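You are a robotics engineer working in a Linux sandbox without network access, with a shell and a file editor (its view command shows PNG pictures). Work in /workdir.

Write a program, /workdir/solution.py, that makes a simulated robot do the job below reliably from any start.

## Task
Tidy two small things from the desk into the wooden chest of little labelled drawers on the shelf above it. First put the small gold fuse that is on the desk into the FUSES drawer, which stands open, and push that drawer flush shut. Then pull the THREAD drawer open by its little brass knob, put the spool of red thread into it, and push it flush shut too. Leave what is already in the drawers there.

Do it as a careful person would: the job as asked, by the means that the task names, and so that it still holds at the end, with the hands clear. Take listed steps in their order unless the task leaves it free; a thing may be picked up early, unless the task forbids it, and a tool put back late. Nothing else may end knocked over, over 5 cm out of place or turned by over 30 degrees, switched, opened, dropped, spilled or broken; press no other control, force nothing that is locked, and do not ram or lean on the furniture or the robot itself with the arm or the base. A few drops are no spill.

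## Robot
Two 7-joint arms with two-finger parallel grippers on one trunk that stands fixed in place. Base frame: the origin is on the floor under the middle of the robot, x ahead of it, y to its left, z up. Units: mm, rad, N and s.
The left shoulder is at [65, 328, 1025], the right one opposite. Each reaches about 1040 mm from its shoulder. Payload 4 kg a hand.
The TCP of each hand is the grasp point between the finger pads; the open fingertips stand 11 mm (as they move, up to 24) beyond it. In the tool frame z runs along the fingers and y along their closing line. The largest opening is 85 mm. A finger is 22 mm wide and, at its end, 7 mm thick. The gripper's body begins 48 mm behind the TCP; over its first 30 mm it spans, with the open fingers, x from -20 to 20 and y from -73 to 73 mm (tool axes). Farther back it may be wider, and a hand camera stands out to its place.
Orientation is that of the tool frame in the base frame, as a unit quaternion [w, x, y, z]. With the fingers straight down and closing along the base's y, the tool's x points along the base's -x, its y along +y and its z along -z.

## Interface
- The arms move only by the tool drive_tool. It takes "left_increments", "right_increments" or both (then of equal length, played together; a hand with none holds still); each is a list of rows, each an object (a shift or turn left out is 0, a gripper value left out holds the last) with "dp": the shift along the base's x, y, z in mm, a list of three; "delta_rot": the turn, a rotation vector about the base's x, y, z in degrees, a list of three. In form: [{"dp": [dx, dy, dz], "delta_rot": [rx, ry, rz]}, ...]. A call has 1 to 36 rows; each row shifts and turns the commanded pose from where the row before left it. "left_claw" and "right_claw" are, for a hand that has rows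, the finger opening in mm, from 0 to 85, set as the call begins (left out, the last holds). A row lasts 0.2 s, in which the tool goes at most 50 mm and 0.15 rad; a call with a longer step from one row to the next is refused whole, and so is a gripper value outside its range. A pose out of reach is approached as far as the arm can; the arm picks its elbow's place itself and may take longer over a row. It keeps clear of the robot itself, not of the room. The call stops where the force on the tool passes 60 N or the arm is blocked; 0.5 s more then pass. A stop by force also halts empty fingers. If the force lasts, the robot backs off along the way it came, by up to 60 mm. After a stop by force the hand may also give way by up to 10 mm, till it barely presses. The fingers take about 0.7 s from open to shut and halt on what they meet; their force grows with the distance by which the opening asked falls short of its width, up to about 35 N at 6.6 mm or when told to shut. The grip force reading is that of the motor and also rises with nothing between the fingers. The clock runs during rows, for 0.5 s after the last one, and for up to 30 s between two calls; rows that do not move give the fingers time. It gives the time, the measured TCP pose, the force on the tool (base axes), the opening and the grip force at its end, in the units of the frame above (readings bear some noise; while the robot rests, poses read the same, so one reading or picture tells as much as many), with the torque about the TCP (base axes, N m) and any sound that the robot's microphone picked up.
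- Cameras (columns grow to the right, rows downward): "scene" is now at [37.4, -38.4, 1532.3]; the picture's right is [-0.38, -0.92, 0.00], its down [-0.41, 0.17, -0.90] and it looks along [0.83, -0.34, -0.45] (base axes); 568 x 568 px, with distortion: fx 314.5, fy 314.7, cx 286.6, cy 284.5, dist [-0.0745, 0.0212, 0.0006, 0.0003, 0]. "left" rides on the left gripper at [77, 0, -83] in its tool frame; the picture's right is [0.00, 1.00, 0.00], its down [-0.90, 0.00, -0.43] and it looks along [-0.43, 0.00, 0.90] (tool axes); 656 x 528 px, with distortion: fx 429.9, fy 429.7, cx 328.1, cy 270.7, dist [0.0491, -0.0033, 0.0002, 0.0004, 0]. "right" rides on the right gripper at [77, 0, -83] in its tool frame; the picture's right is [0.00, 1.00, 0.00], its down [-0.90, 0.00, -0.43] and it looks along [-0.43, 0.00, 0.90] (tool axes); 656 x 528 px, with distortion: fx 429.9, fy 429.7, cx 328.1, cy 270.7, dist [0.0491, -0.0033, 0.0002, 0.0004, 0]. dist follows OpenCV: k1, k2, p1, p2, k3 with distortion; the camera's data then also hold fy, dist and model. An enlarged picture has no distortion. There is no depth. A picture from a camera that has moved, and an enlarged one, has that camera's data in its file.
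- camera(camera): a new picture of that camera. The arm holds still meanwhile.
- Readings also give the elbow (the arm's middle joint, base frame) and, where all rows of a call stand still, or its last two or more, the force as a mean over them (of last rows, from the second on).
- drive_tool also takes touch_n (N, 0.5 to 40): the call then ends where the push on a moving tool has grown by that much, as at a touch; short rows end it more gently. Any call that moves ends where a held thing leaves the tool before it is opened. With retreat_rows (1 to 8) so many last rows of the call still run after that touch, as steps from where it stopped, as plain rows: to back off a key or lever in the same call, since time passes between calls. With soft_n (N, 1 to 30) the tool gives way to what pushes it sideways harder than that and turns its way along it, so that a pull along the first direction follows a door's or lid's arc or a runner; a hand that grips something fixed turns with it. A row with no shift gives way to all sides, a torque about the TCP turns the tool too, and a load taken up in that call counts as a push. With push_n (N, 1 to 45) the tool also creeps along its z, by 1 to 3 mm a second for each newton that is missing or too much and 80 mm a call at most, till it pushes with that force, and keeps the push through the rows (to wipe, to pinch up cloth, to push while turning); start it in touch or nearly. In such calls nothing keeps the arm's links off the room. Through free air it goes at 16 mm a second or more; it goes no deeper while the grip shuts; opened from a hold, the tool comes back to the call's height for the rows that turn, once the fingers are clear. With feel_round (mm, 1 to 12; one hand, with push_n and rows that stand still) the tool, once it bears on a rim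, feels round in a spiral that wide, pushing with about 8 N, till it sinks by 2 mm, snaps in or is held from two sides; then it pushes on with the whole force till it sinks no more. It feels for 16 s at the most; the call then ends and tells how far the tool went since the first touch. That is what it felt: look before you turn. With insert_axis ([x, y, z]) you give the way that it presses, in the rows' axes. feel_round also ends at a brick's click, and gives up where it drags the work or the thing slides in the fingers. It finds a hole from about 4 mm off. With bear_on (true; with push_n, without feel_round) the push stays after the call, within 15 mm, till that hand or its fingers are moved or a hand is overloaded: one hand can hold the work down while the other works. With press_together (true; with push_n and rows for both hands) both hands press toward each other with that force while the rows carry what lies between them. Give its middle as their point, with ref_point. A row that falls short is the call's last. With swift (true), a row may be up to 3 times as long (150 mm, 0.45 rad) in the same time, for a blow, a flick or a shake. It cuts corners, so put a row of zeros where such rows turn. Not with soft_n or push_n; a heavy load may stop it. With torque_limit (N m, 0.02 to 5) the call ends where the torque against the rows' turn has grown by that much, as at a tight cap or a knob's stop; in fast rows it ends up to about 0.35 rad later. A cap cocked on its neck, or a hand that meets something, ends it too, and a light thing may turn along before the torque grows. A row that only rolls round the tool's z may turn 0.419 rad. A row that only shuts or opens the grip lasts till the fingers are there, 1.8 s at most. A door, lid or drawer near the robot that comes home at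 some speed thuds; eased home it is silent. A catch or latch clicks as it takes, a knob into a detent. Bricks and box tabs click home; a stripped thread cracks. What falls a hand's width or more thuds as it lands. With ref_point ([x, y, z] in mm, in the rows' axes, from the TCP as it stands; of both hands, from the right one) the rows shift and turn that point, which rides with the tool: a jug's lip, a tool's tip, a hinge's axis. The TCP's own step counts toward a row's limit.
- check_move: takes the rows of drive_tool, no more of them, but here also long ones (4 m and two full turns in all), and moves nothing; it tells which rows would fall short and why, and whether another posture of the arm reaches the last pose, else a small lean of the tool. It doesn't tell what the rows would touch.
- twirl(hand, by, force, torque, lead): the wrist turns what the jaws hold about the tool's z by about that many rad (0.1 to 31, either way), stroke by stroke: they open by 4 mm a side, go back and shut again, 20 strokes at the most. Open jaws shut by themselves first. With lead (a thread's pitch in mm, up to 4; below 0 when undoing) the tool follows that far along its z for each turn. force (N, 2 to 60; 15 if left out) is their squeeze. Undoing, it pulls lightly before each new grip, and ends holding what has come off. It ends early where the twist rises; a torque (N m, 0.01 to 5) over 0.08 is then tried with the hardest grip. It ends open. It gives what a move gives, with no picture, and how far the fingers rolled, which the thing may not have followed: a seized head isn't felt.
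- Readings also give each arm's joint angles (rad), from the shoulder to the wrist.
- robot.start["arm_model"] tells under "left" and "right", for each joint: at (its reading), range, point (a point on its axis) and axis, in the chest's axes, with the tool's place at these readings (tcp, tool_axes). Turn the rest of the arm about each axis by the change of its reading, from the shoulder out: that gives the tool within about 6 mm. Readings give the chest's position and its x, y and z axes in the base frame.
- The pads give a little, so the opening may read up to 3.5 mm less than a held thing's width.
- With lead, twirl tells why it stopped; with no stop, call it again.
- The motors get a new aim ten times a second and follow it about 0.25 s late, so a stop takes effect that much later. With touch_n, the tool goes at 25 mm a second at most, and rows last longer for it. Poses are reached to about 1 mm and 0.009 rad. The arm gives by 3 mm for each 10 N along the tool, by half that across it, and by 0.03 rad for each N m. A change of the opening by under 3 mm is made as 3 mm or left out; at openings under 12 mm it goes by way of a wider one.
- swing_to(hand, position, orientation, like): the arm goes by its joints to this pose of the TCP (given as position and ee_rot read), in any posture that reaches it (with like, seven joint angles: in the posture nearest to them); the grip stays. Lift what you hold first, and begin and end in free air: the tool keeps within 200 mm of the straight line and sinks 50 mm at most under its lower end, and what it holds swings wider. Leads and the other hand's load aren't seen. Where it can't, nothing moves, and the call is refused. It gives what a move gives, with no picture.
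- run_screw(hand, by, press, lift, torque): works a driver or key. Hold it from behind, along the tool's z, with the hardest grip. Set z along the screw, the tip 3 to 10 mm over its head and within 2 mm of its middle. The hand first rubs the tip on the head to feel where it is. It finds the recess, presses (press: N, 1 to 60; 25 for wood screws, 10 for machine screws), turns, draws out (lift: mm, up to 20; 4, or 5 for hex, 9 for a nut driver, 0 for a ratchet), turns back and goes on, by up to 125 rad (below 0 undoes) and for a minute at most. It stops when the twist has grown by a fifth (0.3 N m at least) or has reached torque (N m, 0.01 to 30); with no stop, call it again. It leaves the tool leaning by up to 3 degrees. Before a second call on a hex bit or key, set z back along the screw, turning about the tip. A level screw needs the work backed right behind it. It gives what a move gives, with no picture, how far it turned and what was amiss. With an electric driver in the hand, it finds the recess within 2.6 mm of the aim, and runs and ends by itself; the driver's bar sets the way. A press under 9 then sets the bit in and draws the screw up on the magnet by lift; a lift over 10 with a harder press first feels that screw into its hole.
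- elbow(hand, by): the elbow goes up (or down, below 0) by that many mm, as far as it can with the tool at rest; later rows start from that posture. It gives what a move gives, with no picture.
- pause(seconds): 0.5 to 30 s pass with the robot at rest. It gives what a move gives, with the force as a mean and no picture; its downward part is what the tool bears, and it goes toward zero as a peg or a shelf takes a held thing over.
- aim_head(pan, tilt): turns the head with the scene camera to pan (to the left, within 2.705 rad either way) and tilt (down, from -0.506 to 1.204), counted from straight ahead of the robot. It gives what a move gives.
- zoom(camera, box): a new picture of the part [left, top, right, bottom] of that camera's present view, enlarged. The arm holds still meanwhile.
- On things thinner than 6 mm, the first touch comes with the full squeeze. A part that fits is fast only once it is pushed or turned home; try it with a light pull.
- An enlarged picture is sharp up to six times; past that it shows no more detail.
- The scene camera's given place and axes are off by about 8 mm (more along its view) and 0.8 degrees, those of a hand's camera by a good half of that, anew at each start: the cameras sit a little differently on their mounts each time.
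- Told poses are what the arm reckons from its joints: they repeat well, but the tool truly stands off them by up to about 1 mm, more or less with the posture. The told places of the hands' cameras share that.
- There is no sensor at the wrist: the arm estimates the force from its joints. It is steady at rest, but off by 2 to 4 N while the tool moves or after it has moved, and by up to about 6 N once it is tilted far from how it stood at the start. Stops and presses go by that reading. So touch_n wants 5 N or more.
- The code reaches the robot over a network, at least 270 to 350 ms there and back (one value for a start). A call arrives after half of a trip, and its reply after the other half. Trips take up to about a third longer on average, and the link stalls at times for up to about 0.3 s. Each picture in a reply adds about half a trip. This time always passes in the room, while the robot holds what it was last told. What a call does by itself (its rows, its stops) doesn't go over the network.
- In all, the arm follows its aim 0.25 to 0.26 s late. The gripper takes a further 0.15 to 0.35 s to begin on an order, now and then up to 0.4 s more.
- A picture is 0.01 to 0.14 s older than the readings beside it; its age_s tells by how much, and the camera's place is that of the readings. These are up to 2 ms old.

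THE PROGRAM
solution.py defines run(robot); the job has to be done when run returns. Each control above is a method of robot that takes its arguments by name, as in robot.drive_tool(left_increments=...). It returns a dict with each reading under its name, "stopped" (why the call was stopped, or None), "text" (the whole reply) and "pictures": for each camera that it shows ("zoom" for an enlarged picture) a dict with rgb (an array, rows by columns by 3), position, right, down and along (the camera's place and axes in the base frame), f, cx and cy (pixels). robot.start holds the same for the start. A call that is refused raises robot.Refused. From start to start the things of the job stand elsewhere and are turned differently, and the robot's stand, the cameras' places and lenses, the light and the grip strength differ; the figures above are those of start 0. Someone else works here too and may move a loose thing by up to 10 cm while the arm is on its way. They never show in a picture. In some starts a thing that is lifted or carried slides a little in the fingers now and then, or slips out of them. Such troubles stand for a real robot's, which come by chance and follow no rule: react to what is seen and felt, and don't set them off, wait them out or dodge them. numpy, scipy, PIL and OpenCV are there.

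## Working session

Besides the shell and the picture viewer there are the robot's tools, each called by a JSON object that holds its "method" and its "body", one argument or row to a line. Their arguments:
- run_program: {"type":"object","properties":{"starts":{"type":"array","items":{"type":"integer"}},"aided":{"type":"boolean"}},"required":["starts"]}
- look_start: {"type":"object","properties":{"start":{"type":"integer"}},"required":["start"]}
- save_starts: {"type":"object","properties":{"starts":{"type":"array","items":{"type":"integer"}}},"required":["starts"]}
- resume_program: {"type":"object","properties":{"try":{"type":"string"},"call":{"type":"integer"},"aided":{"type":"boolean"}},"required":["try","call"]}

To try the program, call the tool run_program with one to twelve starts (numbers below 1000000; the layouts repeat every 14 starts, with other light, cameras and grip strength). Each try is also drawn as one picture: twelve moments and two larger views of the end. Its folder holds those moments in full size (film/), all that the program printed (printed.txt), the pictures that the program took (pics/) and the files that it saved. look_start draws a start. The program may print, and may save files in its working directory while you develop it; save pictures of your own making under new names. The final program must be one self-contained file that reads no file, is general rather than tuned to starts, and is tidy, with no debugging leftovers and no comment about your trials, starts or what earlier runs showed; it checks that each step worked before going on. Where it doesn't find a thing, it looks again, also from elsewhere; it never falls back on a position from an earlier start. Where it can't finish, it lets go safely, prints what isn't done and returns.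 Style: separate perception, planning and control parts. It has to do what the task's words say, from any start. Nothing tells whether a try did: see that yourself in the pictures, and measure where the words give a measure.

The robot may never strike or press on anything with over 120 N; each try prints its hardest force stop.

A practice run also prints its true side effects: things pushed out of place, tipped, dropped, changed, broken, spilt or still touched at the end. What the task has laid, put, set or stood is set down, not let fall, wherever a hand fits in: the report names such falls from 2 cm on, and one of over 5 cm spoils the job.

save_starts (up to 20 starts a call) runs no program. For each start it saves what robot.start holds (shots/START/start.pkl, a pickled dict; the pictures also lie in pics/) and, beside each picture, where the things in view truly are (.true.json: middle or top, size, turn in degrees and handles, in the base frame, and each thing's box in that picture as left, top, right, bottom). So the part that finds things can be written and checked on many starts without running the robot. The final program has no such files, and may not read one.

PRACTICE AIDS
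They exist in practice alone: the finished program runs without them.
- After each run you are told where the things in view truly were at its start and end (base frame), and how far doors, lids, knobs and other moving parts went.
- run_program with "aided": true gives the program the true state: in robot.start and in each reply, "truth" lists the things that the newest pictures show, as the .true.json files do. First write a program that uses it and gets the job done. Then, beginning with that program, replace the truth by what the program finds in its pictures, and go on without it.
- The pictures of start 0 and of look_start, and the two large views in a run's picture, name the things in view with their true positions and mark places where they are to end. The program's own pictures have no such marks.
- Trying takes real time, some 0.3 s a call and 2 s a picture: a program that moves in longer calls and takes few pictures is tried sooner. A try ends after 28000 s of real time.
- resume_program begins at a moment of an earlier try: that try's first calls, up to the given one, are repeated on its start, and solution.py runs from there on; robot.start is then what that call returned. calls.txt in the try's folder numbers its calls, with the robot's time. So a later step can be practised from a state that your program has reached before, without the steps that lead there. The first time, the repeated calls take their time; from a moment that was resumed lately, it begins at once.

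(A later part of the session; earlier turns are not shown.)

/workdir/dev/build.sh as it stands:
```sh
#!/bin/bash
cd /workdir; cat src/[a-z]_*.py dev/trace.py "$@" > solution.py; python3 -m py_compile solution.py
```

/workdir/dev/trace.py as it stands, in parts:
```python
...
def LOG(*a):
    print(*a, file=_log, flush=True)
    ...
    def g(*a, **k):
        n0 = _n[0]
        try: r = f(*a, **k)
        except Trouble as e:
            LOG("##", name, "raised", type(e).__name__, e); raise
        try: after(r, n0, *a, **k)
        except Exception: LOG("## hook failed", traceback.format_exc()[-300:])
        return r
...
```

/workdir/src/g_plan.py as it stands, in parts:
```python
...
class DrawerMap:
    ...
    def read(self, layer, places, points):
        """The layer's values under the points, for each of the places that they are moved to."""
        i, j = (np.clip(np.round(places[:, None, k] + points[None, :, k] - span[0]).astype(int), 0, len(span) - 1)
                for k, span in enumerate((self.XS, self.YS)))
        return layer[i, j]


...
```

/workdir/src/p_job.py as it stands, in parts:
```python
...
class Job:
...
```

```bash
cd /workdir && cat src/m_control.py src/p_job.py
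```

```text
# ======================================================================================
# Control
# ======================================================================================

PARK_HEADING = 32.0     # outward
MAX_ROWS = 36
BUMP = 14.0
EMPTY_OPENING = 12.0


class Link:
    """The calls to the robot, with its newest readings."""

    def __init__(self, robot):
        self.robot, self.start, self.readings = robot, robot.start, robot.start

    def call(self, name, **arguments):
        try:
            reply = getattr(self.robot, name)(**arguments)
        except self.robot.Refused as refusal:
            raise NoWay(f"{name} was refused: {refusal}") from None
        if "left_position" in reply and name != "check_move":
            self.readings = reply
        return reply


class Head:
    def __init__(self, link):
        self.link = link

    def look(self, pan, tilt):
        self.link.call("aim_head", pan=float(np.radians(pan)), tilt=float(np.radians(tilt)))
        return View(self.link.call("camera", camera="scene")["pictures"]["scene"])

    def enlarge(self, view, points):
        """A closer picture of the part of the present view that holds the points."""
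        pixels = view.project(points)
        half = min(np.ptp(pixels, axis=0).max(), view.size.min() - 2) / 2
        middle = np.clip((pixels.min(0) + pixels.max(0)) / 2, half, view.size - 1 - half)
        box = [int(value) for value in np.r_[middle - half, middle + half]]
        return View(self.link.call("zoom", camera="scene", box=box)["pictures"]["zoom"])


class Hand:
    """One arm with its gripper and its camera."""

    def __init__(self, link, side):
        self.link, self.side, self.arm = link, side, Arm(link.start, side)
        self.mount_error = np.zeros(6)
        self.hold = None
        self.park_posture = self.arm.untwisted(PARK_HEADING * np.sign(self.arm.shoulder[1]), PARK_BENDS)
        self.park_pose = self.arm.tool_at(self.park_posture)

    def reading(self, name):
        return np.array(self.link.readings[f"{self.side}_{name}"], float)

    @property
    def pose(self):
        return Pose(self.reading("position"), Rotation.from_quat(np.roll(self.reading("ee_rot"), -1)).as_matrix())

    @property
    def opening(self):
        return float(self.reading("opening"))

    @property
    def shape(self):
        points = hand_points(round(self.opening))
        return points if self.hold is None else np.vstack([points, self.hold.points()])

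    @property
    def middle_line(self):
        """Points from the fingers along the hand and the forearm to the elbow."""
        wrist = self.arm.wrist(self.pose)
        return np.vstack([np.linspace(self.pose.origin, wrist, 7), np.linspace(wrist, self.reading("elbow"), 7)])

    def look(self):
        view = View(self.link.call("camera", camera=self.side)["pictures"][self.side], self.mount_error)
        view.hide([self.pose.out(part) for part in finger_parts(round(self.opening))])
        return view

    # ---- the fingers

    def set_opening(self, opening):
        self.hold = None
        self.link.call("drive_tool", **{f"{self.side}_increments": [{}], f"{self.side}_claw": float(opening)})

    def close_on(self, hold):
        """Shut the fingers; tells whether they met something as wide as the thing."""
        self.set_opening(0.0)
        if hold.width - 8.0 < self.opening < 2 * hold.kind.radius + 3.0:
            self.hold = replace(hold, width=max(hold.width, self.opening))
        return self.hold is not None

    def order(self, name, **arguments):
        """Have the arm move, and make sure that what it held is still there; tells why it stopped, or None."""
        stopped = self.link.call(name, **arguments)["stopped"]
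        if self.hold is not None:
            if stopped:
                self.link.call("pause", seconds=0.5)
            if self.opening < EMPTY_OPENING:
                kind, self.hold = self.hold.kind, None
                raise Missed(f"the {kind.name} slipped from the fingers", self.pose.origin)
        return stopped

    # ---- straight moves

    def rows(self, poses):
        return {f"{self.side}_increments": [
            {"dp": (end.origin - start.origin).tolist(),
             "delta_rot": Rotation.from_matrix(end.axes @ start.axes.T).as_rotvec(degrees=True).tolist()}
            for start, end in zip([self.pose] + poses, poses)]}

    def can_follow(self, poses):
        return not self.link.call("check_move", **self.rows(poses)).get(f"{self.side} hand would fall short")

    def drive(self, poses, step=30.0, **options):
        """Go through the poses; tells why the robot stopped, or None."""
        steps = between([self.pose] + poses, step)
        for first in range(0, len(steps), MAX_ROWS):
            stopped = self.order("drive_tool", **self.rows(steps[first:first + MAX_ROWS]), **options)
            if stopped:
                return stopped
        return None

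    def move(self, poses, step=30.0, within=3.0):
        """Go through the poses in free air, and make sure that the last is reached."""
        for way in (poses, poses[-1:]):
            stopped = self.drive(way, step)
            if stopped:
                raise Trouble(f"the {self.side} arm was stopped: {stopped}")
            shift, angle = self.pose.distance(poses[-1])
            if (shift < within and angle < 0.03) or shift > 25.0:
                break
        if shift > 4.0 or angle > 0.04:
            raise Trouble(f"the {self.side} hand fell {shift:.0f} mm short")

    def rise_to(self, pose):
        """Go straight up to the height of the pose."""
        self.move([Pose(np.r_[self.pose.origin[:2], pose.origin[2]], pose.axes)], step=12.0)

    # ---- longer ways

    def swing(self, pose, angles):
        """Go by the joints; tells whether the robot took the order."""
        orientation = np.roll(Rotation.from_matrix(pose.axes).as_quat(), 1)
        try:
            stopped = self.order("swing_to", hand=self.side, position=pose.origin.tolist(),
                                 orientation=orientation.tolist(), like=list(map(float, angles)))
        except NoWay:
            return False
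        if stopped:
            raise Trouble(f"the {self.side} arm was stopped: {stopped}")
        return True

    def go_direct(self, chest, goal):
        """Go by the joints, or else in a straight line and back again if that is barred; tells whether it got there."""
        start = self.pose
        for swings in islice(plan_swings(self.arm, chest, self.reading("joint angles"), start, goal, self.shape), 4):
            made = list(takewhile(lambda stop: self.swing(*stop), swings))
            if made:
                return len(made) == len(swings)
        if not self.can_follow([goal]):
            return False
        if self.drive([goal], touch_n=BUMP):
            self.drive([start])
        return self.pose.distance(goal)[0] < 4.0 and self.pose.distance(goal)[1] < 0.04

    def travel(self, chest, goal):
        """Go to the goal round the chest, its shelf and the idle arm; tells whether there was a way."""
        for rank in (0, 0, 1, 5, 20):
            way = next(islice(routes(self.arm, chest, self.pose, goal, self.shape), rank, None), None)
            if way is None:
                return False
            if all(self.go_direct(chest, pose) for pose in way):
                return True
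        return False

    def views_from(self, chest, poses):
        """A picture from each of the poses that can be reached."""
        return (self.look() for pose in poses if self.travel(chest, pose))


# ======================================================================================
# The job
# ======================================================================================

FLUSH, WORKING_OPENING = 1.0, 110.0
HOVER, TOUCH = 55.0, 7.0
ATTEMPTS = 10


@dataclass
class Site:
    """A thing on the desk, with the map round it and the views that this was made from."""
    kind: Kind
    thing: Pose
    desk: DeskMap
    views: list


class Job:
    def __init__(self, robot):
        self.link = Link(robot)
        self.head = Head(self.link)
        self.hands = [Hand(self.link, side) for side in ("left", "right")]
        self.hand = None        # the hand at work
        self.chest = None
        self.cells = {}         # of the drawers, by their words
        self.desk_z = None
        self.last_grip = None
        self.blocked = []       # poses of grips that the hand could not get down to

    # ---- the chest

    def find_chest(self, words):
        """Take the arms out of the view, look round with the head for the chest, and read its labels."""
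        for hand in self.hands:
            hand.swing(hand.park_pose, hand.park_posture)
        pan, tilt = np.degrees(self.link.start["head pan, tilt"])
        for turned, tilted in [(0, 10), (0, tilt), (35, 10), (-35, 10), (75, 10), (-75, 10), (0, -10)]:
            rough = guess_chest(self.head.look(np.clip(pan + turned, -150, 150), tilted))
            if rough is None:
                continue
            labels = np.array([rough.slot(cell).origin for cell in rough.cells])
            view = self.head.look(heading_of(labels.mean(0)), tilted)
            around = [label + rough.frame.axes @ [0.0, *(CELL * side)] for label in labels for side in (-1.5, 1.5)]
            view = self.head.enlarge(view, np.array(around))
            chest = guess_chest(view)
            if chest is not None and all(fit_chest([view], chest, reach) for reach in (15.0, 6.0)):
                cells = read_drawers(view, chest, words)
                if len(cells) == len(words):
                    self.chest, self.cells = chest, cells
                    return
        raise Trouble("the chest with the drawers " + " and ".join(words) + " was not found")

    def put_hand_to_work(self, cell):
        """Choose the hand nearer to a drawer, and measure the chest and the camera's mount with it."""
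        chest = self.chest
        hand, idle = sorted(self.hands, key=lambda hand: np.linalg.norm(hand.arm.shoulder - chest.slot(cell).origin))
        if hand is self.hand:
            return
        self.park()
        self.hand, hand.arm.idle_arm = hand, idle.middle_line
        views = list(hand.views_from(chest, label_viewpoints(hand.arm, chest, cell)))
        for view in views:
            if fit_chest([view], chest, 32.0):
                break
        if len(views) < 3 or not all(fit_chest(views, chest, reach) for reach in (15.0, 5.0)):
            raise Trouble(f"the {hand.side} hand's camera did not make out the chest")

    def park(self):
        if self.hand is not None:
            self.hand.travel(self.chest, self.hand.park_pose)

    def check_opening(self, word):
        """Measure how far the drawer stands out, and make sure of its label."""
        cell = self.cells[word]
        for view in self.hand.views_from(self.chest, drawer_viewpoints(self.hand.arm, self.chest, cell)):
            opening, corners = measure_opening(view, self.chest, cell) or (None, None)
            if opening is not None and word_likeness(view, corners, word) > LEGIBLE:
                self.chest.openings[cell] = opening if opening >= FLUSH else 0.0
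                return self.chest.openings[cell]
        raise Trouble(f"the label of the {word} drawer was not seen")

    def go_before_knob(self, word, pose, finger_opening):
        self.hand.set_opening(finger_opening)
        if not self.hand.travel(self.chest, pose):
            raise Trouble(f"the knob of the {word} drawer is out of reach")

    def leave_knob(self):
        self.hand.move([self.hand.pose.shifted(-45.0 * self.chest.frame.axes[:, 0])])
        self.hand.set_opening(WIDE_OPEN)

    def pull_open(self, word):
        """Pull a drawer out by its knob, unless it stands open."""
        chest, cell = self.chest, self.cells[word]
        self.put_hand_to_work(cell)
        hand, opening = self.hand, self.check_opening(word)
        for force in (20.0, 30.0, 40.0):
            if opening > WORKING_OPENING - 8.0:
                return
            self.go_before_knob(word, knob_grip(chest, cell, opening + 55.0), 46.0)
            if not hand.drive([knob_grip(chest, cell, opening)], step=5.0, touch_n=12.0):
                hand.set_opening(0.0)
                if abs(hand.opening - 2 * KNOB_RADIUS) < 6.0:
                    start, outward = hand.pose, -chest.frame.axes[:, 0]
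                    hand.drive([start.shifted((WORKING_OPENING - opening) * outward)], step=5.0, touch_n=force)
                    chest.openings[cell] = opening + (hand.pose.origin - start.origin) @ outward
                hand.set_opening(46.0)
            self.leave_knob()
            opening = self.check_opening(word)
        if opening < WORKING_OPENING - 20.0:
            raise Trouble(f"the {word} drawer does not open")

    def push_shut(self, word):
        """Ease a drawer home with the fingertips on its knob, till it is seen to be flush."""
        hand, chest, cell = self.hand, self.chest, self.cells[word]
        for force in (12.0, 25.0, 40.0):
            opening = chest.openings[cell]
            self.go_before_knob(word, knob_touch(chest, cell, opening + 25.0), 0.0)
            hand.move([knob_touch(chest, cell, opening + 8.0)], within=1.0)
            if not hand.drive([knob_touch(chest, cell, min(opening, 7.0))], step=5.0, touch_n=force):
                hand.drive([knob_touch(chest, cell, -4.0 - 0.35 * force)], step=0.5, touch_n=force)
            fingertips = hand.pose.out([0.0, 0.0, fingertip(0.0)])
            chest.openings[cell] = max(0.0, -chest.slot(cell).into(fingertips)[0] - KNOB_LENGTH)
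            self.leave_knob()
            if self.check_opening(word) < FLUSH:
                return
        raise Trouble(f"the {word} drawer stands {chest.openings[cell]:.0f} mm out")

    # ---- the desk

    def likely_spots(self, kind, focus):
        """Spots on the desk where a thing seems to be, found by looking about from the focus outward."""
        hand, chest, sightings = self.hand, self.chest, []
        for count, view in enumerate(hand.views_from(chest, search_viewpoints(hand.arm, chest, focus))):
            sightings += [sighting for sighting in find_things(view, kind, focus[2], focus, 800.0)
                          if -DESK_DEPTH < chest.frame.into(sighting.pose.origin)[0] < DRAWER_LENGTH]
            sightings.sort(key=lambda sighting: sighting.promise)
            while sightings and sightings[-1].promise > (GOOD_PROMISE if count < 2 else FAIR_PROMISE):
                yield np.r_[sightings.pop().pose.origin[:2], focus[2]]

    def survey(self, kind, spot):
        """Look closely at a spot on the desk; gives the site of the thing there, or None."""
        hand, chest = self.hand, self.chest
        for _ in range(2):
            views = list(hand.views_from(chest, survey_viewpoints(hand.arm, chest, spot, CLOSE_EYES)))
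            desk_z = measure_desk_height(views, spot, DESK_Z_RANGE if self.desk_z is None else 6.0)
            thing = desk_z and locate_near(views, kind, np.r_[spot[:2], desk_z], 160.0)
            if thing is None:
                return None
            aimed_at, spot = spot, np.r_[thing.origin[:2], desk_z]
            if np.linalg.norm((spot - aimed_at)[:2]) < 50.0:
                break
        desk = DeskMap(views, Pose(spot, chest.frame.axes), thing.out(kind.points()))
        if desk.stands_free < 0.4:
            return None
        self.desk_z = desk_z
        return Site(kind, thing, desk, views)

    def locate(self, kind, focus, last_seen_there):
        """Find a thing on the desk, beginning at the focus; gives its site, or None."""
        focus, tried = np.r_[focus[:2], self.desk_z or USUAL_DESK_Z], []
        for spot in chain([focus] if last_seen_there else [], self.likely_spots(kind, focus)):
            if sum(np.linalg.norm(spot - other) < 45.0 for other in tried) < 2:
                site = self.survey(kind, spot)
                if site is not None:
                    return site
                tried.append(spot)
        return None

    def choose_grip(self, site, drawer_pitch):
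        """Bring the hand over the thing for the best grip; in a narrow place, look from the sides first."""
        hand, chest, frame = self.hand, self.chest, site.desk.frame

        def grips():
            return plan_grips(hand.arm, chest, site.desk, site.kind, site.thing, drawer_pitch, self.blocked)

        best = next(grips(), None)
        if best is not None and (best.clearance < 10.0 or not best.for_drawer):
            site.views += hand.views_from(chest, survey_viewpoints(hand.arm, chest, frame.origin, SIDE_EYES))
            site.desk = DeskMap(site.views, frame, site.thing.out(site.kind.points()))
        for grip in islice(grips(), 15):
            if hand.travel(chest, grip.high) and hand.can_follow([grip.pose]):
                return grip
        raise Trouble(f"the {site.kind.name} is out of reach")

    def lower_onto(self, grip, pose):
        if self.hand.drive([pose], step=5.0, touch_n=TOUCH):
            self.blocked.append(grip.pose)
            raise Missed(f"the hand met something on its way down to the {grip.hold.kind.name}", pose.origin)

    def pick_up(self, site, grip):
        """Go down on the thing from above, looking at it once more on the way; take it and lift it."""
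        hand, kind = self.hand, site.kind
        try:
            hand.set_opening(grip.opening)
            self.lower_onto(grip, grip.pose.shifted(HOVER * UP))
            view = hand.look()
            seen = fit_resting([view], [tints(view)], kind, [site.thing])
            shift = seen.pose.origin - site.thing.origin
            if seen.likeness < 0.4 or np.linalg.norm(shift) > 5.0:
                raise Missed(f"the {kind.name} is no longer where it was", site.thing.origin)
            self.last_grip = replace(grip, pose=grip.pose.shifted(shift))
            hand.move([self.last_grip.pose.shifted(HOVER * UP)], within=1.0)
            self.lower_onto(grip, self.last_grip.pose)
            if not hand.close_on(grip.hold):
                hand.set_opening(grip.opening)
                raise Missed(f"the fingers did not close on the {kind.name}", site.thing.origin)
            hand.rise_to(grip.high)
        except Missed:
            hand.rise_to(grip.high)
            raise

    def set_down(self, options):
        """Stand the held thing on the desk by the first of the pairs of poses (high, low) that is in reach."""
        hand, hold = self.hand, self.hand.hold
        for high, low in options:
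            if hand.travel(self.chest, high) and hand.can_follow([low]):
                try:
                    hand.move([low.shifted(25.0 * UP)], step=15.0)
                    hand.drive([low.shifted(-2.0 * UP)], step=1.5, touch_n=TOUCH)
                    hand.set_opening(2 * hold.kind.radius + 8.0)
                finally:
                    hand.rise_to(high)
                return low.out(hold.pose.origin)
        raise Trouble(f"no place was found to set the {hold.kind.name} down")

    # ---- the inside of a drawer

    def put_in(self, word, spools):
        """Carry the held thing over the drawer, lower it as far as the hand goes in, and let it go."""
        hand, chest, hold = self.hand, self.chest, self.hand.hold
        for placing in islice(plan_placings(hand.arm, chest, self.cells[word], spools, lambda pitch: hold), 0, 200, 20):
            if hand.travel(chest, placing.front) and hand.can_follow([placing.over, placing.low]):
                try:
                    hand.move([placing.over], step=15.0, within=1.0)
                    hand.drive([placing.low.shifted(-8.0 * UP)], step=1.5, touch_n=TOUCH)
                    hand.set_opening(hold.release_opening)
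                finally:
                    hand.rise_to(placing.over)
                    hand.move([placing.front], step=15.0)
                return
        raise Trouble(f"the hand does not reach into the {word} drawer")

    def look_inside(self, word):
        """A view down into an open drawer, always from the same place."""
        hand, chest = self.hand, self.chest
        hand.set_opening(WIDE_OPEN)
        for view in hand.views_from(chest, inside_viewpoints(hand.arm, chest, self.cells[word])):
            return view
        raise Trouble(f"the inside of the {word} drawer cannot be seen")

    def put_away(self, kind, word):
        """Fetch a thing from the desk, again if it gets away, till it is in the open drawer."""
        self.pull_open(word)
        hand, chest, cell = self.hand, self.chest, self.cells[word]
        drawer, before = chest.drawer(cell), self.look_inside(word)
        spools = standing_spools(before, drawer)
        model = next(plan_placings(hand.arm, chest, cell, spools,
                                   lambda pitch: standing_hold(kind, pitch, kind.grip_heights[0])), None)
        if model is None:
            raise Trouble(f"there is no room for the {kind.name} in the {word} drawer")
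        focus, seen, let_go_inside = chest.slot(cell).out([-DESK_DEPTH / 2, 100.0, 0.0]), False, False
        for _ in range(ATTEMPTS):
            hand.set_opening(WIDE_OPEN)
            site = self.locate(kind, focus, seen)
            if site is None:
                if let_go_inside:
                    return
                raise Trouble(f"the {kind.name} was not found on the desk")
            try:
                seen, let_go_inside = True, False
                grip = self.choose_grip(site, model.pitch)
                self.pick_up(site, grip)
                if not grip.for_drawer:
                    focus = self.set_down(plan_moves_aside(hand.arm, chest, site.desk, grip, model.pitch))
                    continue
                self.put_in(word, spools)
                focus, let_go_inside = drawer.origin, True
            except Missed as missed:
                print(f"Trying again: {missed}.")
                focus = missed.place
                if np.linalg.norm(focus - drawer.origin) > 250.0:
                    continue
                x, y, _ = drawer.into(focus)
                let_go_inside = x > DRAWER_WALL and abs(y) < DRAWER_HALF_WIDTH
            if changed_area(before, self.look_inside(word), drawer, chest.openings[cell]) > THING_AREA:
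                return
        raise Trouble(f"the {kind.name} got away too often")

    def withdraw(self):
        """Stand what is still held where it was taken, and take the hand away."""
        if self.hand is not None and self.hand.hold is not None:
            self.set_down([(self.last_grip.high, self.last_grip.pose)])
        self.park()


def run(robot):
    job = Job(robot)
    steps = [("find the chest of drawers", job.find_chest, [["FUSES", "THREAD"]]),
             ("put the fuse into the FUSES drawer", job.put_away, [FUSE, "FUSES"]),
             ("push the FUSES drawer shut", job.push_shut, ["FUSES"]),
             ("pull the THREAD drawer open and put the spool into it", job.put_away, [SPOOL, "THREAD"]),
             ("push the THREAD drawer shut", job.push_shut, ["THREAD"])]
    for done, (_, step, arguments) in enumerate(steps):
        try:
            step(*arguments)
        except Trouble as trouble:
            print(f"Stopped: {trouble}. Not done: " + "; ".join(name for name, _, _ in steps[done:]) + ".")
            break
    else:
        print("The fuse and the spool are in their drawers, and both drawers are shut.")
    try:
        job.withdraw()
    except Trouble as trouble:
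        print(f"The hand could not be put away: {trouble}.")
```

```bash
cd /workdir && cat dev/tr.sh dev/sum.sh dev/trace.py; dev/tr.sh 019_start48 1 62 220
```

```text
#!/bin/bash
# compact trace: tr.sh run from to
sed -E 's/array\(//g; s/np.float64//g; s/ elz [0-9]+//; s/, /,/g; s/ +/ /g' /workdir/runs/$1/trace.txt | grep -v " camera " | sed -n "$2,$3p" | cut -c1-${4:-190}
#!/bin/bash
# key lines of traces
for r in "$@"; do echo "== $r: $(grep -c ' swing ' /workdir/runs/$r/trace.txt) swings, max twist $(grep -oE ' q \[[^]]*\]' /workdir/runs/$r/trace.txt | tr -d 'q[],' | awk '{for(i=1;i<=7;i+=2){v=$i<0?-$i:$i; if(v>m[i])m[i]=v}} END{print m[1],m[3],m[5],m[7]}')"
grep -E "^## ($PAT|grip|release|inside|held|hook|.*raised)|REFUSED|check_move" /workdir/runs/$r/trace.txt | sed -E 's/^## //; s/array\(//g; s/np.float64//g; s/, /,/g; s/ +/ /g' | cut -c1-150; grep -oE "heard.{0,60}" /workdir/runs/$r/trace.txt; done
# ---- development trace
import json, pickle, time, traceback
np.set_printoptions(precision=1, suppress=True, linewidth=200)
_log = open("trace.txt", "w"); _n = [0]; TRUTH = {}
def LOG(*a):
    print(*a, file=_log, flush=True)
LAST = []
def _upd(r):
    if r.get("truth"): LAST[:] = r["truth"]
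    for t in r.get("truth", []):
        if t["name"] == "thread spool":
            if "centre" not in t: continue
            if t["centre"][2] > 1200 and t["centre"][2] < 1263: continue
        TRUTH[t["name"]] = t
_call = Link.call
def _traced(self, name, **a):
    _n[0] += 1; q0 = self.readings.get(a.get("hand", "") + "_joint angles"); t0 = self.readings["time_s"]
    try: r = _call(self, name, **a)
    except Trouble as e:
        LOG(_n[0], name, "REFUSED", str(e)[:200]); raise
    _upd(r)
    side = a.get("hand") or ("left" if "left_increments" in a else "right" if "right_increments" in a else None)
    opts = {k: v for k, v in a.items() if "increments" not in k and k not in ("position", "orientation", "like", "hand")}
    if name == "check_move":
        if any("short" in k for k in r): LOG(_n[0], name, r["text"][:160])
    elif side:
        LOG(_n[0], name[:5], side[0], len(a.get(side + "_increments", [])), opts or "", "t", r["time_s"], r[side + "_position"], "F", r[side + "_wrist_force"], "op", r[side + "_opening"],
            "q", np.round(r[side + "_joint angles"], 1).tolist(), "elz", round(r[side + "_elbow"][2]), r["stopped"] or "", ("dq %.2f off %.2f dt %.1f" % (np.abs(np.array(a["like"]) - q0).max(), np.abs(np.array(a["like"]) - r[side + "_joint angles"]).max(), r["time_s"] - t0)) if "like" in a else "", *[x for x in r["text"].split("\n") if "heard" in x])
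    else: LOG(_n[0], name, opts)
    return r
Link.call = _traced
_t0 = time.process_time()
def _true(name):
    t = TRUTH.get(name); return None if t is None else np.array(t["centre"])
_NAME = {"fuse": "plug fuse", "spool": "thread spool"}
META = {"groups": []}; JOB = []
def _hook(owner, name, after):
    f = getattr(owner, name) if not isinstance(owner, dict) else owner[name]
    def g(*a, **k):
        n0 = _n[0]
        try: r = f(*a, **k)
        except Trouble as e:
            LOG("##", name, "raised", type(e).__name__, e); raise
        try: after(r, n0, *a, **k)
        except Exception: LOG("## hook failed", traceback.format_exc()[-300:])
        return r
    if isinstance(owner, dict): owner[name] = g
    else: setattr(owner, name, g)
def _err(kind, p):
    t = _true(_NAME[kind.name]); return None if t is None else (p - t).round(1)
def _cal(r, n0, job, cell):
    JOB[:] = [job]; t = TRUTH.get("fuses drawer")
    if t and _n[0] > n0:
        a = unit(t["axis"]); o = np.array(t["handles"][0]) - a * t["now"]; c = job.chest
        LOG("## cal", job.hand.side, c.slot(job.cells["FUSES"]).into(o) - [-24, 0, -30], round(wrap(c.heading - heading_of(-a)), 2), job.hand.mount_error.round(2).tolist())
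_hook(Job, "put_hand_to_work", _cal)
_hook(Job, "check_opening", lambda r, n0, job, word: LOG("## opening", word, round(r, 1), TRUTH.get(word.lower() + " drawer", {}).get("now")))
_hook(Job, "survey", lambda r, n0, job, kind, spot: LOG("## survey", kind.name, spot, "z", job.desk_z, r and ("free", round(float(r.desk.stands_free), 2), "lying" if is_lying(r.thing) else float(r.thing.axes[2, 2]), "err", _err(kind, r.thing.origin))))
def _gr(r, n0, job, site, dp):
    g = r; kind = site.kind; LOG("## grip", kind.name, "head", round(wrap(heading_of(g.pose.axes[:, 2]) - job.chest.heading)), "pitch", round(np.degrees(np.arcsin(-g.pose.axes[2, 2]))), "/", dp, "op", g.opening, "clear %.1f cost %.0f" % (g.clearance, g.cost), g.for_drawer)
_hook(Job, "choose_grip", _gr)
for _k in ("pick_up", "set_down", "put_in", "pull_open", "push_shut", "locate"): _hook(Job, _k, lambda r, n0, *a, _k=_k: LOG("##", _k, "done; cpu", round(time.process_time() - _t0)))
_hook(globals(), "find_things", lambda r, n0, v, kind, *a: LOG("#  find", [(s.pose.origin[:2].round().tolist(), round(float(s.promise), 2), "L" * int(is_lying(s.pose))) for s in r[:3]]))
_hook(globals(), "fit_resting", lambda r, n0, vs, t, kind, st: (len(vs) > 1 or len(st) == 1) and LOG("## fit", len(vs), r.pose.origin, round(r.likeness, 2), "L" * int(is_lying(r.pose)), _err(kind, r.pose.origin)))
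_hook(Job, "look_inside", lambda r, n0, job, word: LOG("## inside", word, [(t["name"][:6], job.chest.drawer(job.cells[word]).into(t["centre"]).round().tolist(), t.get("tilt")) for t in LAST if t["name"] in ("thread spool", "plug fuse") and "centre" in t and t["centre"][2] > 1200 and abs(job.chest.drawer(job.cells[word]).into(t["centre"])[1]) < 50]))
_hook(globals(), "changed_area", lambda r, n0, *a: LOG("## inside changed", r))
_hook(globals(), "standing_spools", lambda r, n0, *a: LOG("## spools", np.round(r, 1).tolist()))
def _lg(self, opening, f=Hand.set_opening):
    job = JOB[0]; h = self.hold; cell = [c for c, o in job.chest.openings.items() if o > 50 and self.pose.origin[2] > 1200]
    if h is not None and cell:
        d = job.chest.drawer(cell[0]); P = d.into(self.pose.out(h.points())); t = _true(_NAME[h.kind.name])
        LOG("## release", h.kind.name, "at", d.into(self.pose.out(h.pose.origin)), "fall %.1f" % (P[:, 2].min() - FLOOR_Z), "pitch", round(np.degrees(np.arcsin(-self.pose.axes[2, 2]))), "yaw", round(wrap(heading_of(self.pose.axes[:, 2]) - job.chest.heading)))
    if h is not None and not cell: LOG("## release on desk", self.pose.out(h.points())[:, 2].min() - job.desk_z)
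    f(self, opening)
Hand.set_opening = _lg
def _look(self, f=Hand.look):
    v = f(self); job = JOB[0] if JOB else None
    if job:
        if self.hold and _true(_NAME[self.hold.kind.name]) is not None:
            t = TRUTH[_NAME[self.hold.kind.name]]; LOG("## held off", np.array(t["centre"]) - self.pose.out(self.hold.pose.origin), "tilt", t.get("tilt"), "op", self.opening)
        META["groups"].append(dict(n=_n[0], side=self.side, mount=self.mount_error.copy(), opening=self.opening, tool=(self.pose.origin, self.pose.axes), by=[s.name for s in traceback.extract_stack()[-4:-1]],
            hold=self.hold and (self.hold.kind.name, self.hold.pose.origin, self.hold.pose.axes), chest=(job.chest.origin, job.chest.heading, job.chest.cells, dict(job.chest.openings)), cells=job.cells, desk_z=job.desk_z, truth=dict(TRUTH)))
        pickle.dump(META, open("meta.pkl", "wb"))
    return v
Hand.look = _look
_run = run
def run(robot):
    _upd(robot.start)
    try: _run(robot)
    except Exception: print(traceback.format_exc()[-900:])
1 swing l 0 t 7.9 [358.1,515.0,1083.2] F [-0.9,-0.4,0.6] op 85.1 q [-0.5,-0.3,0.0,2.2,0.0,0.7,-0.0] dq 2.46 off 0.03 dt 7.9
2 swing r 0 t 15.4 [357.5,-514.5,1082.7] F [0.3,-0.3,0.6] op 85.1 q [-0.5,-0.3,0.0,2.2,0.0,0.7,-0.0] dq 2.60 off 0.02 dt 7.5
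3 aim_head {'pan': -0.517,'tilt': 0.17453292519943295}
5 aim_head {'pan': -0.526812018371734,'tilt': 0.17453292519943295}
7 zoom {'camera': 'scene','box': [157,140,427,410]}
8 swing r 0 t 26.9 [673.7,-481.5,1450.5] F [1.2,-1.0,2.3] op 85.1 q [0.0,0.1,-0.0,1.2,1.0,0.7,-0.9] dq 0.96 off 0.02 dt 7.8
10 swing r 0 t 32.4 [695.3,-434.4,1416.9] F [-0.2,-0.3,2.7] op 85.1 q [0.3,0.5,0.0,1.0,1.4,1.3,-2.0] dq 1.09 off 0.03 dt 5.5
12 swing r 0 t 37.1 [714.1,-444.2,1459.6] F [-0.6,-0.1,1.6] op 85.1 q [0.2,0.5,-0.1,0.6,1.2,1.3,-1.0] dq 1.04 off 0.05 dt 4.7
14 swing_to REFUSED swing_to was refused: it found no way there; nothing moved
15 swing r 0 t 39.9 [722.8,-431.3,1444.5] F [0.8,-0.8,4.2] op 85.1 q [0.3,0.5,-0.0,0.6,1.2,1.3,-0.9] dq 0.08 off 0.01 dt 2.8
16 swing_to REFUSED swing_to was refused: it found no way there; nothing moved
17 swing_to REFUSED swing_to was refused: it found no way there; nothing moved
18 swing r 0 t 42.3 [729.7,-421.7,1432.5] F [-0.3,-1.5,2.7] op 85.1 q [0.3,0.6,0.0,0.7,1.3,1.3,-0.9] dq 0.08 off 0.02 dt 2.4
19 swing r 0 t 43.9 [751.2,-393.6,1397.9] F [0.9,0.2,4.3] op 85.1 q [0.4,0.6,0.1,0.8,1.5,1.4,-0.8] dq 0.24 off 0.07 dt 1.6
21 swing r 0 t 48.4 [726.6,-488.7,1450.9] F [0.8,-1.3,1.6] op 85.1 q [-0.0,0.4,-0.0,0.6,0.6,1.2,0.1] dq 0.96 off 0.02 dt 4.5
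23 swing r 0 t 52.1 [704.4,-497.0,1442.8] F [2.6,-0.6,2.4] op 85.1 q [-0.1,0.2,-0.1,1.0,0.5,0.8,0.1] dq 0.40 off 0.05 dt 3.7
24 swing r 0 t 57.0 [639.6,-521.3,1416.8] F [2.5,-0.6,2.1] op 85.1 q [-0.4,-0.0,0.1,1.6,1.8,-0.4,-1.2] dq 1.29 off 0.08 dt 4.9
26 swing r 0 t 67.0 [654.3,-534.9,1426.6] F [0.4,-1.3,1.5] op 85.1 q [-0.6,0.1,-0.1,1.4,-0.9,0.5,1.4] dq 2.71 off 0.11 dt 10.0
27 swing r 0 t 70.7 [696.4,-573.2,1457.3] F [1.1,0.6,0.5] op 85.1 q [-0.6,0.4,0.0,0.6,-0.5,1.1,0.5] dq 0.90 off 0.01 dt 3.7
29 swing r 0 t 76.0 [624.6,-589.0,1397.5] F [3.3,-1.2,2.8] op 85.1 q [-0.7,0.1,-0.0,1.7,-1.8,0.6,1.2] dq 1.27 off 0.04 dt 5.3
## cal right [ 1. 0.4 -0.7] -0.02 [3.07,2.94,7.54,-0.52,0.62,-0.45]
31 swing r 0 t 82.3 [614.1,-554.3,1391.5] F [0.8,-2.6,2.5] op 85.1 q [-0.6,-0.0,-0.1,1.7,-1.0,0.2,0.7] dq 0.83 off 0.14 dt 6.3
32 swing r 0 t 89.2 [603.2,-519.8,1384.6] F [2.1,-0.8,1.9] op 85.1 q [-0.2,-0.1,-0.0,1.6,1.0,0.4,-1.1] dq 2.06 off 0.01 dt 6.9
## opening FUSES 110.0 110.0
## pull_open done; cpu 10
34 drive r 1 {'right_claw': 85.0} t 90.8 [603.4,-519.8,1384.3] F [2.1,-0.8,2.0] op 85.1 q [-0.2,-0.1,-0.0,1.6,1.0,0.4,-1.1] 
35 swing r 0 t 93.8 [666.6,-550.4,1337.3] F [-0.4,-1.0,3.0] op 85.1 q [-0.2,0.3,-0.0,1.0,0.4,1.0,-0.5] dq 0.61 off 0.01 dt 3.0
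## inside FUSES []
## spools []
37 drive r 1 {'right_claw': 85.0} t 97.9 [666.4,-550.4,1337.6] F [-0.4,-1.0,2.9] op 85.1 q [-0.2,0.3,-0.0,1.0,0.4,1.0,-0.5] 
38 swing r 0 t 99.7 [636.4,-477.6,1337.8] F [-0.9,-0.6,1.4] op 85.1 q [-0.0,0.2,-0.0,1.2,0.6,1.0,-0.7] dq 0.20 off 0.01 dt 1.8
39 swing r 0 t 103.8 [736.2,-110.9,1102.8] F [0.9,-0.4,1.0] op 85.1 q [0.3,0.4,0.0,1.7,0.1,0.0,-0.1] dq 1.03 off 0.14 dt 4.1
# find [([772.0,-223.0],0.5,''),([771.0,-223.0],0.49,''),([1109.0,-326.0],0.18,'L')]
41 swing r 0 t 112.6 [599.3,-218.4,1114.4] F [-0.3,-1.1,1.6] op 85.1 q [0.4,0.1,-0.0,2.0,-1.7,-0.4,1.5] dq 1.84 off 0.02 dt 8.8
42 swing_to REFUSED swing_to was refused: it found no way there; nothing moved
43 swing_to REFUSED swing_to was refused: it found no way there; nothing moved
44 swing_to REFUSED swing_to was refused: it found no way there; nothing moved
45 swing r 0 t 122.8 [394.1,-380.3,1131.0] F [1.0,-0.3,1.1] op 85.1 q [-0.5,-0.5,-0.5,2.3,0.5,0.6,-1.0] dq 2.46 off 0.02 dt 10.2
46 swing_to REFUSED swing_to was refused: it found no way there; nothing moved
47 swing r 0 t 124.7 [394.1,-380.4,1131.0] F [0.2,-0.4,1.7] op 85.1 q [-0.6,-0.5,-0.5,2.3,0.4,0.5,-0.8] dq 0.12 off 0.01 dt 1.9
48 swing_to REFUSED swing_to was refused: it found no way there; nothing moved
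49 swing r 0 t 128.3 [342.6,-420.7,1134.9] F [-0.7,0.2,3.1] op 85.1 q [-0.8,-0.7,-0.4,2.3,0.0,0.6,-0.4] dq 0.42 off 0.01 dt 3.6
50 swing_to REFUSED swing_to was refused: it found no way there; nothing moved
51 swing r 0 t 130.0 [342.9,-420.5,1134.9] F [0.3,-0.1,2.6] op 85.1 q [-0.7,-0.7,-0.4,2.3,0.1,0.6,-0.5] dq 0.09 off 0.01 dt 1.7
52 swing_to REFUSED swing_to was refused: it found no way there; nothing moved
53 swing r 0 t 133.2 [304.3,-451.7,1138.2] F [-0.4,-0.6,2.3] op 85.1 q [-0.9,-0.8,-0.3,2.3,-0.1,0.7,-0.2] dq 0.31 off 0.02 dt 3.2
54 swing_to REFUSED swing_to was refused: it found no way there; nothing moved
55 swing r 0 t 135.7 [339.9,-591.2,1142.1] F [-0.1,-1.0,1.0] op 85.1 q [-0.8,-0.4,0.0,2.2,-0.0,0.4,0.0] dq 0.37 off 0.01 dt 2.5
56 swing_to REFUSED swing_to was refused: it found no way there; nothing moved
57 swing r 0 t 138.2 [302.0,-579.1,1143.3] F [0.6,-0.7,0.3] op 85.1 q [-0.8,-0.5,-0.0,2.3,0.1,0.5,-0.1] dq 0.12 off 0.02 dt 2.5
58 swing_to REFUSED swing_to was refused: it found no way there; nothing moved
59 swing r 0 t 141.5 [435.3,-359.1,1147.6] F [2.0,-2.5,2.0] op 85.1 q [-0.1,-0.4,-0.0,2.2,0.0,0.5,-0.0] dq 0.70 off 0.01 dt 3.3
# find [([777.0,-218.0],0.4,''),([777.0,-218.0],0.4,''),([738.0,-428.0],0.14,'')]
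61 swing r 0 t 146.3 [549.1,-247.1,1103.9] F [0.2,-2.1,1.0] op 85.1 q [0.1,-0.1,-0.0,2.3,-0.0,-0.1,0.0] dq 0.60 off 0.02 dt 4.8
# find [([776.0,-219.0],0.87,''),([776.0,-219.0],0.87,''),([1090.0,6.0],0.14,'L')]
63 swing r 0 t 152.9 [575.4,-198.5,978.3] F [0.3,-1.1,2.0] op 85.1 q [0.6,0.3,-0.0,2.2,-1.4,-0.6,0.8] dq 1.40 off 0.02 dt 6.6
65 swing r 0 t 156.8 [630.6,-104.5,976.9] F [-0.7,-1.8,1.7] op 85.1 q [0.7,0.6,-0.1,1.6,-2.0,-1.0,1.2] dq 0.63 off 0.03 dt 3.9
67 swing r 0 t 160.5 [739.4,-154.2,966.4] F [-1.5,-1.6,1.6] op 85.1 q [0.4,0.7,-0.1,1.3,-2.3,-0.9,1.7] dq 0.52 off 0.03 dt 3.7
69 swing r 0 t 163.6 [707.5,-202.4,966.7] F [1.4,0.1,1.8] op 85.1 q [0.3,0.6,-0.1,1.6,-2.2,-0.6,1.8] dq 0.29 off 0.03 dt 3.1
70 swing r 0 t 173.8 [676.1,-251.1,967.3] F [-0.1,0.8,0.5] op 85.1 q [0.3,0.5,0.0,1.8,0.8,0.3,-1.0] dq 3.05 off 0.05 dt 10.2
# find [([770.0,-220.0],0.86,''),([770.0,-220.0],0.85,''),([824.0,-127.0],0.03,'L')]
# find [([769.0,-220.0],0.87,''),([769.0,-220.0],0.87,''),([821.0,-97.0],0.15,'')]
```

```bash
cd /workdir && sed -n '12,20p;40,60p' runs/019_start48/calls.txt | cut -c1-330; ls runs/019_start48
```

```text
12 37.1 s swing_to
13 37.5 s camera
14 39.9 s swing_to
15 42.3 s swing_to
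16 43.9 s swing_to
17 44.2 s camera
18 48.4 s swing_to
19 48.8 s camera
20 52.1 s swing_to
40 124.7 s swing_to
41 128.3 s swing_to
42 130.0 s swing_to
43 133.2 s swing_to
44 135.7 s swing_to
45 138.2 s swing_to
46 141.5 s swing_to
47 141.8 s camera
48 146.3 s swing_to
49 146.7 s camera
50 152.9 s swing_to
51 153.2 s camera
52 156.8 s swing_to
53 157.1 s camera
54 160.5 s swing_to
55 160.8 s camera
56 163.6 s swing_to
57 173.8 s swing_to
58 174.2 s camera
59 187.7 s swing_to
calls.txt
film
film.png
meta.pkl
pics
printed.txt
solution.py
trace.txt
```

```bash
cd /workdir && for r in runs/01[0-9]*; do echo -n "$(basename $r):$(grep -c REFUSED $r/trace.txt 2>/dev/null) "; done; echo; dev/tr.sh 019_start48 62 120 200
```

```text
010_start14:1 010_start21:0 011_start17:0 011_start8:0 012_start16:0 012_start8:0 012_start9:0 013_start19:1 013_start25:0 014_start1: 014_start4: 015_start10:2 015_start12:0 015_start13:1 015_start30:1 015_start35:0 015_start6:1 016_start37:2 016_start38:2 016_start40:1 017_start38:1 017_start44:1 017_start50:0 018_start48:1 018_start49:1 018_start55:2 019_start48:13 019_start53:0 019_start64:0 
# find [([769.0,-220.0],0.87,''),([769.0,-220.0],0.87,''),([821.0,-97.0],0.15,'')]
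## fit 4 [ 769.4 -220. 775.2] 0.85 [ 0.4 -0. 1.2]
## survey fuse [ 776.2 -219.4 750. ] z 761.25 ('free',1.0,1.0,'err',[ 0.4,-0. , 1.2]))
## locate done; cpu 28
## choose_grip raised Trouble the fuse is out of reach
72 swing r 0 t 187.7 [357.8,-514.4,1083.3] F [0.5,-1.1,-0.2] op 85.1 q [-0.6,-0.3,0.0,2.2,0.0,0.7,-0.0] dq 1.05 off 0.01 dt 13.9
```

```bash
cd /workdir && cat > dev/aside.py <<'E'
_ASIDE = {"fuse"}; _pg = plan_grips; _pu = Job.pick_up
def plan_grips(arm, chest, desk, kind, *a):
    return (g for g in _pg(arm, chest, desk, kind, *a) if kind.name in _ASIDE or not g.for_drawer)
def _pu2(self, site, grip):
    _pu(self, site, grip); _ASIDE.add(site.kind.name)
Job.pick_up = _pu2
E
python3 - <<'E'
import re
s=open('dev/trace.py').read()
s=s.replace('LOG(_n[0], name, "REFUSED", str(e)[:200]); raise','LOG(_n[0], name, "REFUSED", str(e)[20:100], np.round(a.get("position", 0)), np.round(a.get("like", 0), 1).tolist()); raise')
open('dev/trace.py','w').write(s)
E
dev/build.sh dev/aside.py
```

```text
(no output)
```

{"method": "run_program", "body": {
  "starts": [48,64,53],
  "aided": true
}}

```text
start 48: the program ran to its end; ended at 573 s after 204 calls; force stops 0; side effects: none; picture: runs/020_start48/film.png
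truly, at the start (base frame, mm): plug fuse middle [769.0, -220.0, 774.0], turned -30.0 degrees; fuses drawer middle [734.0, -601.0, 1261.0], slid to 110.0 (shut 0.0, open 115.0); thread drawer middle [737.0, -753.0, 1261.0], slid to 0.0 (shut 0.0, open 115.0); thread spool middle [503.0, -459.0, 782.0], turned -33.0 degrees; reading glasses middle [410.0, -481.0, 769.0], turned -135.0 degrees; right hearing aid middle [577.0, -336.0, 765.0], turned -135.0 degrees; brooch middle [311.0, -580.0, 766.0], turned -135.0 degrees
truly, at the end (base frame, mm): fuses drawer middle [812.0, -679.0, 1261.0], slid to 0.0 (shut 0.0, open 115.0); thread drawer middle [737.0, -753.0, 1261.0], slid to -0.0 (shut 0.0, open 115.0); reading glasses middle [410.0, -481.0, 769.0], turned -135.0 degrees; brooch middle [311.0, -580.0, 766.0], turned -135.0 degrees; ultrasonic cleaner clean key middle [483.0, -660.0, 793.0], slid to -0.0 (shut 0.0, open 4.0); ultrasonic cleaner lid middle [578.0, -691.0, 862.0], turned to -0.0 degrees (shut 0.0, open 105.0); Monday evening lid middle [339.0, -723.0, 784.0], turned to -0.0 degrees (shut 0.0, open 125.0); Tuesday evening lid middle [320.0, -742.0, 784.0], turned to -0.0 degrees (shut 0.0, open 125.0); Wednesday evening lid middle [302.0, -760.0, 784.0], turned to -0.0 degrees (shut 0.0, open 125.0); ultrasonic cleaner middle [560.0, -674.0, 807.0], turned -135.0 degrees; Thursday evening lid middle [284.0, -779.0, 784.0], turned to -0.0 degrees (shut 0.0, open 125.0); evening pill box middle [284.0, -779.0, 771.0], turned -135.0 degrees; Friday evening lid middle [265.0, -797.0, 784.0], turned to -0.0 degrees (shut 0.0, open 125.0); right hearing aid middle [577.0, -336.0, 765.0], turned -135.0 degrees; rechargeable battery middle [154.0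, -737.0, 766.0], turned -135.0 degrees; Saturday evening lid middle [247.0, -815.0, 784.0], turned to -0.0 degrees (shut 0.0, open 125.0)
truly, parts that move: fuses drawer slides from 0 (shut) to 115 (open) mm: 110 at the start, -0 to 110 on the way, 0 at the end; thread drawer slides from 0 (shut) to 115 (open) mm: 0 at the start, 0 to 109.5 on the way, -0 at the end; ultrasonic cleaner clean key slides from 0 (shut) to 4 (open) mm: -0 at the start, -0 to -0 on the way, -0 at the end; ultrasonic cleaner lid turns from 0 (shut) to 105 (open) degrees: -0 at the start, -0 to -0 on the way, -0 at the end; Monday evening lid turns from 0 (shut) to 125 (open) degrees: -0 at the start, -0 to -0 on the way, -0 at the end; Tuesday evening lid turns from 0 (shut) to 125 (open) degrees: -0 at the start, -0 to -0 on the way, -0 at the end; Wednesday evening lid turns from 0 (shut) to 125 (open) degrees: -0 at the start, -0 to -0 on the way, -0 at the end; hearing aid dryer dry key slides from 0 (shut) to 4 (open) mm: -0 at the start, -0 to -0 on the way, -0 at the end
The fuse and the spool are in their drawers, and both drawers are shut.

start 64: the program ran to its end; ended at 433 s after 187 calls; force stops 0; side effects: none; picture: runs/020_start64/film.png
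truly, at the start (base frame, mm): plug fuse middle [872.0, 242.0, 774.0], turned 72.0 degrees; fuses drawer middle [894.0, 44.0, 1261.0], slid to 110.0 (shut 0.0, open 115.0); thread drawer middle [1004.0, -61.0, 1261.0], slid to 0.0 (shut 0.0, open 115.0); thread spool middle [558.0, 60.0, 782.0], turned -124.0 degrees; brooch middle [580.0, -240.0, 766.0], turned -90.0 degrees; rechargeable battery middle [580.0, -463.0, 766.0], turned -90.0 degrees; pill cup middle [600.0, 470.0, 780.0], turned -90.0 degrees
truly, at the end (base frame, mm): plug fuse middle [848.0, 35.0, 1253.0], turned 65.0 degrees; fuses drawer middle [894.0, 44.0, 1261.0], slid to 110.2 (shut 0.0, open 115.0); thread drawer middle [1004.0, -61.0, 1261.0], slid to 0.0 (shut 0.0, open 115.0); thread spool middle [558.0, 60.0, 782.0], turned -124.0 degrees; rechargeable battery middle [580.0, -508.0, 766.0], turned -90.0 degrees; rechargeable battery middle [580.0, -553.0, 766.0], turned -90.0 degrees; rechargeable battery middle [580.0, -463.0, 766.0], turned -90.0 degrees; pill cup middle [600.0, 470.0, 780.0], turned -90.0 degrees; shopping list middle [580.0, -680.0, 761.0], its own corners [[506.0, -636.0, 760.0], [515.0, -736.0, 761.0], [654.0, -724.0, 760.0], [645.0, -624.0, 760.0]], 100% lying open; plant mister trigger middle [743.0, 664.0, 964.0], turned to -0.0 degrees (shut 0.0, open 24.0); plant mister middle [712.0, 676.0, 908.0], turned 70.0 degrees
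truly, parts that move: fuses drawer slides from 0 (shut) to 115 (open) mm: 110 at the start, 110 to 110.2 on the way, 110.2 at the end; thread drawer slides from 0 (shut) to 115 (open) mm: 0 at the start, 0 to 0 on the way, 0 at the end; plant mister trigger turns from 0 (shut) to 24 (open) degrees: -0 at the start, -0 to -0 on the way, -0 at the end; chalk drawer slides from 0 (shut) to 115 (open) mm: 0 at the start, 0 to 0 on the way, 0 at the end; spares drawer slides from 0 (shut) to 115 (open) mm: 0 at the start, 0 to 0 on the way, 0 at the end; magnets drawer slides from 0 (shut) to 115 (open) mm: 0 at the start, 0 to 0 on the way, 0 at the end; dice drawer slides from 0 (shut) to 115 (open) mm: 0 at the start, 0 to 0 on the way, 0 at the end; rings drawer slides from 0 (shut) to 115 (open) mm: 0 at the start, 0 to 0 on the way, 0 at the end
Trying again: the fuse is no longer where it was.
Stopped: the left hand fell 6 mm short. Not done: put the fuse into the FUSES drawer; push the FUSES drawer shut; pull the THREAD drawer open and put the spool into it; push the THREAD drawer shut.

start 53: the program ran to its end; ended at 582 s after 219 calls; force stops 0; side effects: none; picture: runs/020_start53/film.png
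truly, at the start (base frame, mm): plug fuse middle [686.0, 132.0, 774.0], turned 57.0 degrees; fuses drawer middle [894.0, -156.0, 1261.0], slid to 110.0 (shut 0.0, open 115.0); thread drawer middle [1004.0, -261.0, 1261.0], slid to 0.0 (shut 0.0, open 115.0); thread spool middle [672.0, -106.0, 782.0], turned -4.0 degrees; reading glasses middle [580.0, -300.0, 769.0], turned -90.0 degrees; pill cup middle [600.0, 270.0, 780.0], turned -90.0 degrees; plant mister trigger middle [743.0, 464.0, 964.0], turned to -0.0 degrees (shut 0.0, open 24.0); brooch middle [580.0, -440.0, 766.0], turned -90.0 degrees; plant mister middle [712.0, 476.0, 908.0], turned 70.0 degrees
truly, at the end (base frame, mm): fuses drawer middle [1004.0, -156.0, 1261.0], slid to -0.0 (shut 0.0, open 115.0); thread drawer middle [896.0, -261.0, 1261.0], slid to 107.9 (shut 0.0, open 115.0); thread spool middle [869.0, -281.0, 1261.0], turned 28.0 degrees; thread drawer inside top [898.0, -261.0, 1239.0], turned -90.0 degrees; brooch middle [580.0, -440.0, 766.0], turned -90.0 degrees; plant mister middle [712.0, 476.0, 908.0], turned 70.0 degrees; plant mister trigger middle [743.0, 464.0, 964.0], turned to -0.0 degrees (shut 0.0, open 24.0); rechargeable battery middle [580.0, -663.0, 766.0], turned -90.0 degrees; rechargeable battery middle [580.0, -708.0, 766.0], turned -90.0 degrees; reading glasses middle [580.0, -300.0, 769.0], turned -90.0 degrees
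truly, parts that move: fuses drawer slides from 0 (shut) to 115 (open) mm: 110 at the start, -0 to 110 on the way, -0 at the end; thread drawer slides from 0 (shut) to 115 (open) mm: 0 at the start, 0 to 107.9 on the way, 107.9 at the end; plant mister trigger turns from 0 (shut) to 24 (open) degrees: -0 at the start, -0 to -0 on the way, -0 at the end; magnets drawer slides from 0 (shut) to 115 (open) mm: 0 at the start, 0 to 0 on the way, 0 at the end; chalk drawer slides from 0 (shut) to 115 (open) mm: 0 at the start, 0 to 0 on the way, 0 at the end; rings drawer slides from 0 (shut) to 115 (open) mm: 0 at the start, 0 to 0 on the way, 0 at the end; spares drawer slides from 0 (shut) to 115 (open) mm: 0 at the start, 0 to 0 on the way, 0 at the end; beads drawer slides from 0 (shut) to 115 (open) mm: 0 at the start, 0 to 0 on the way, 0 at the end
Stopped: the right hand fell 7 mm short. Not done: pull the THREAD drawer open and put the spool into it; push the THREAD drawer shut.
```

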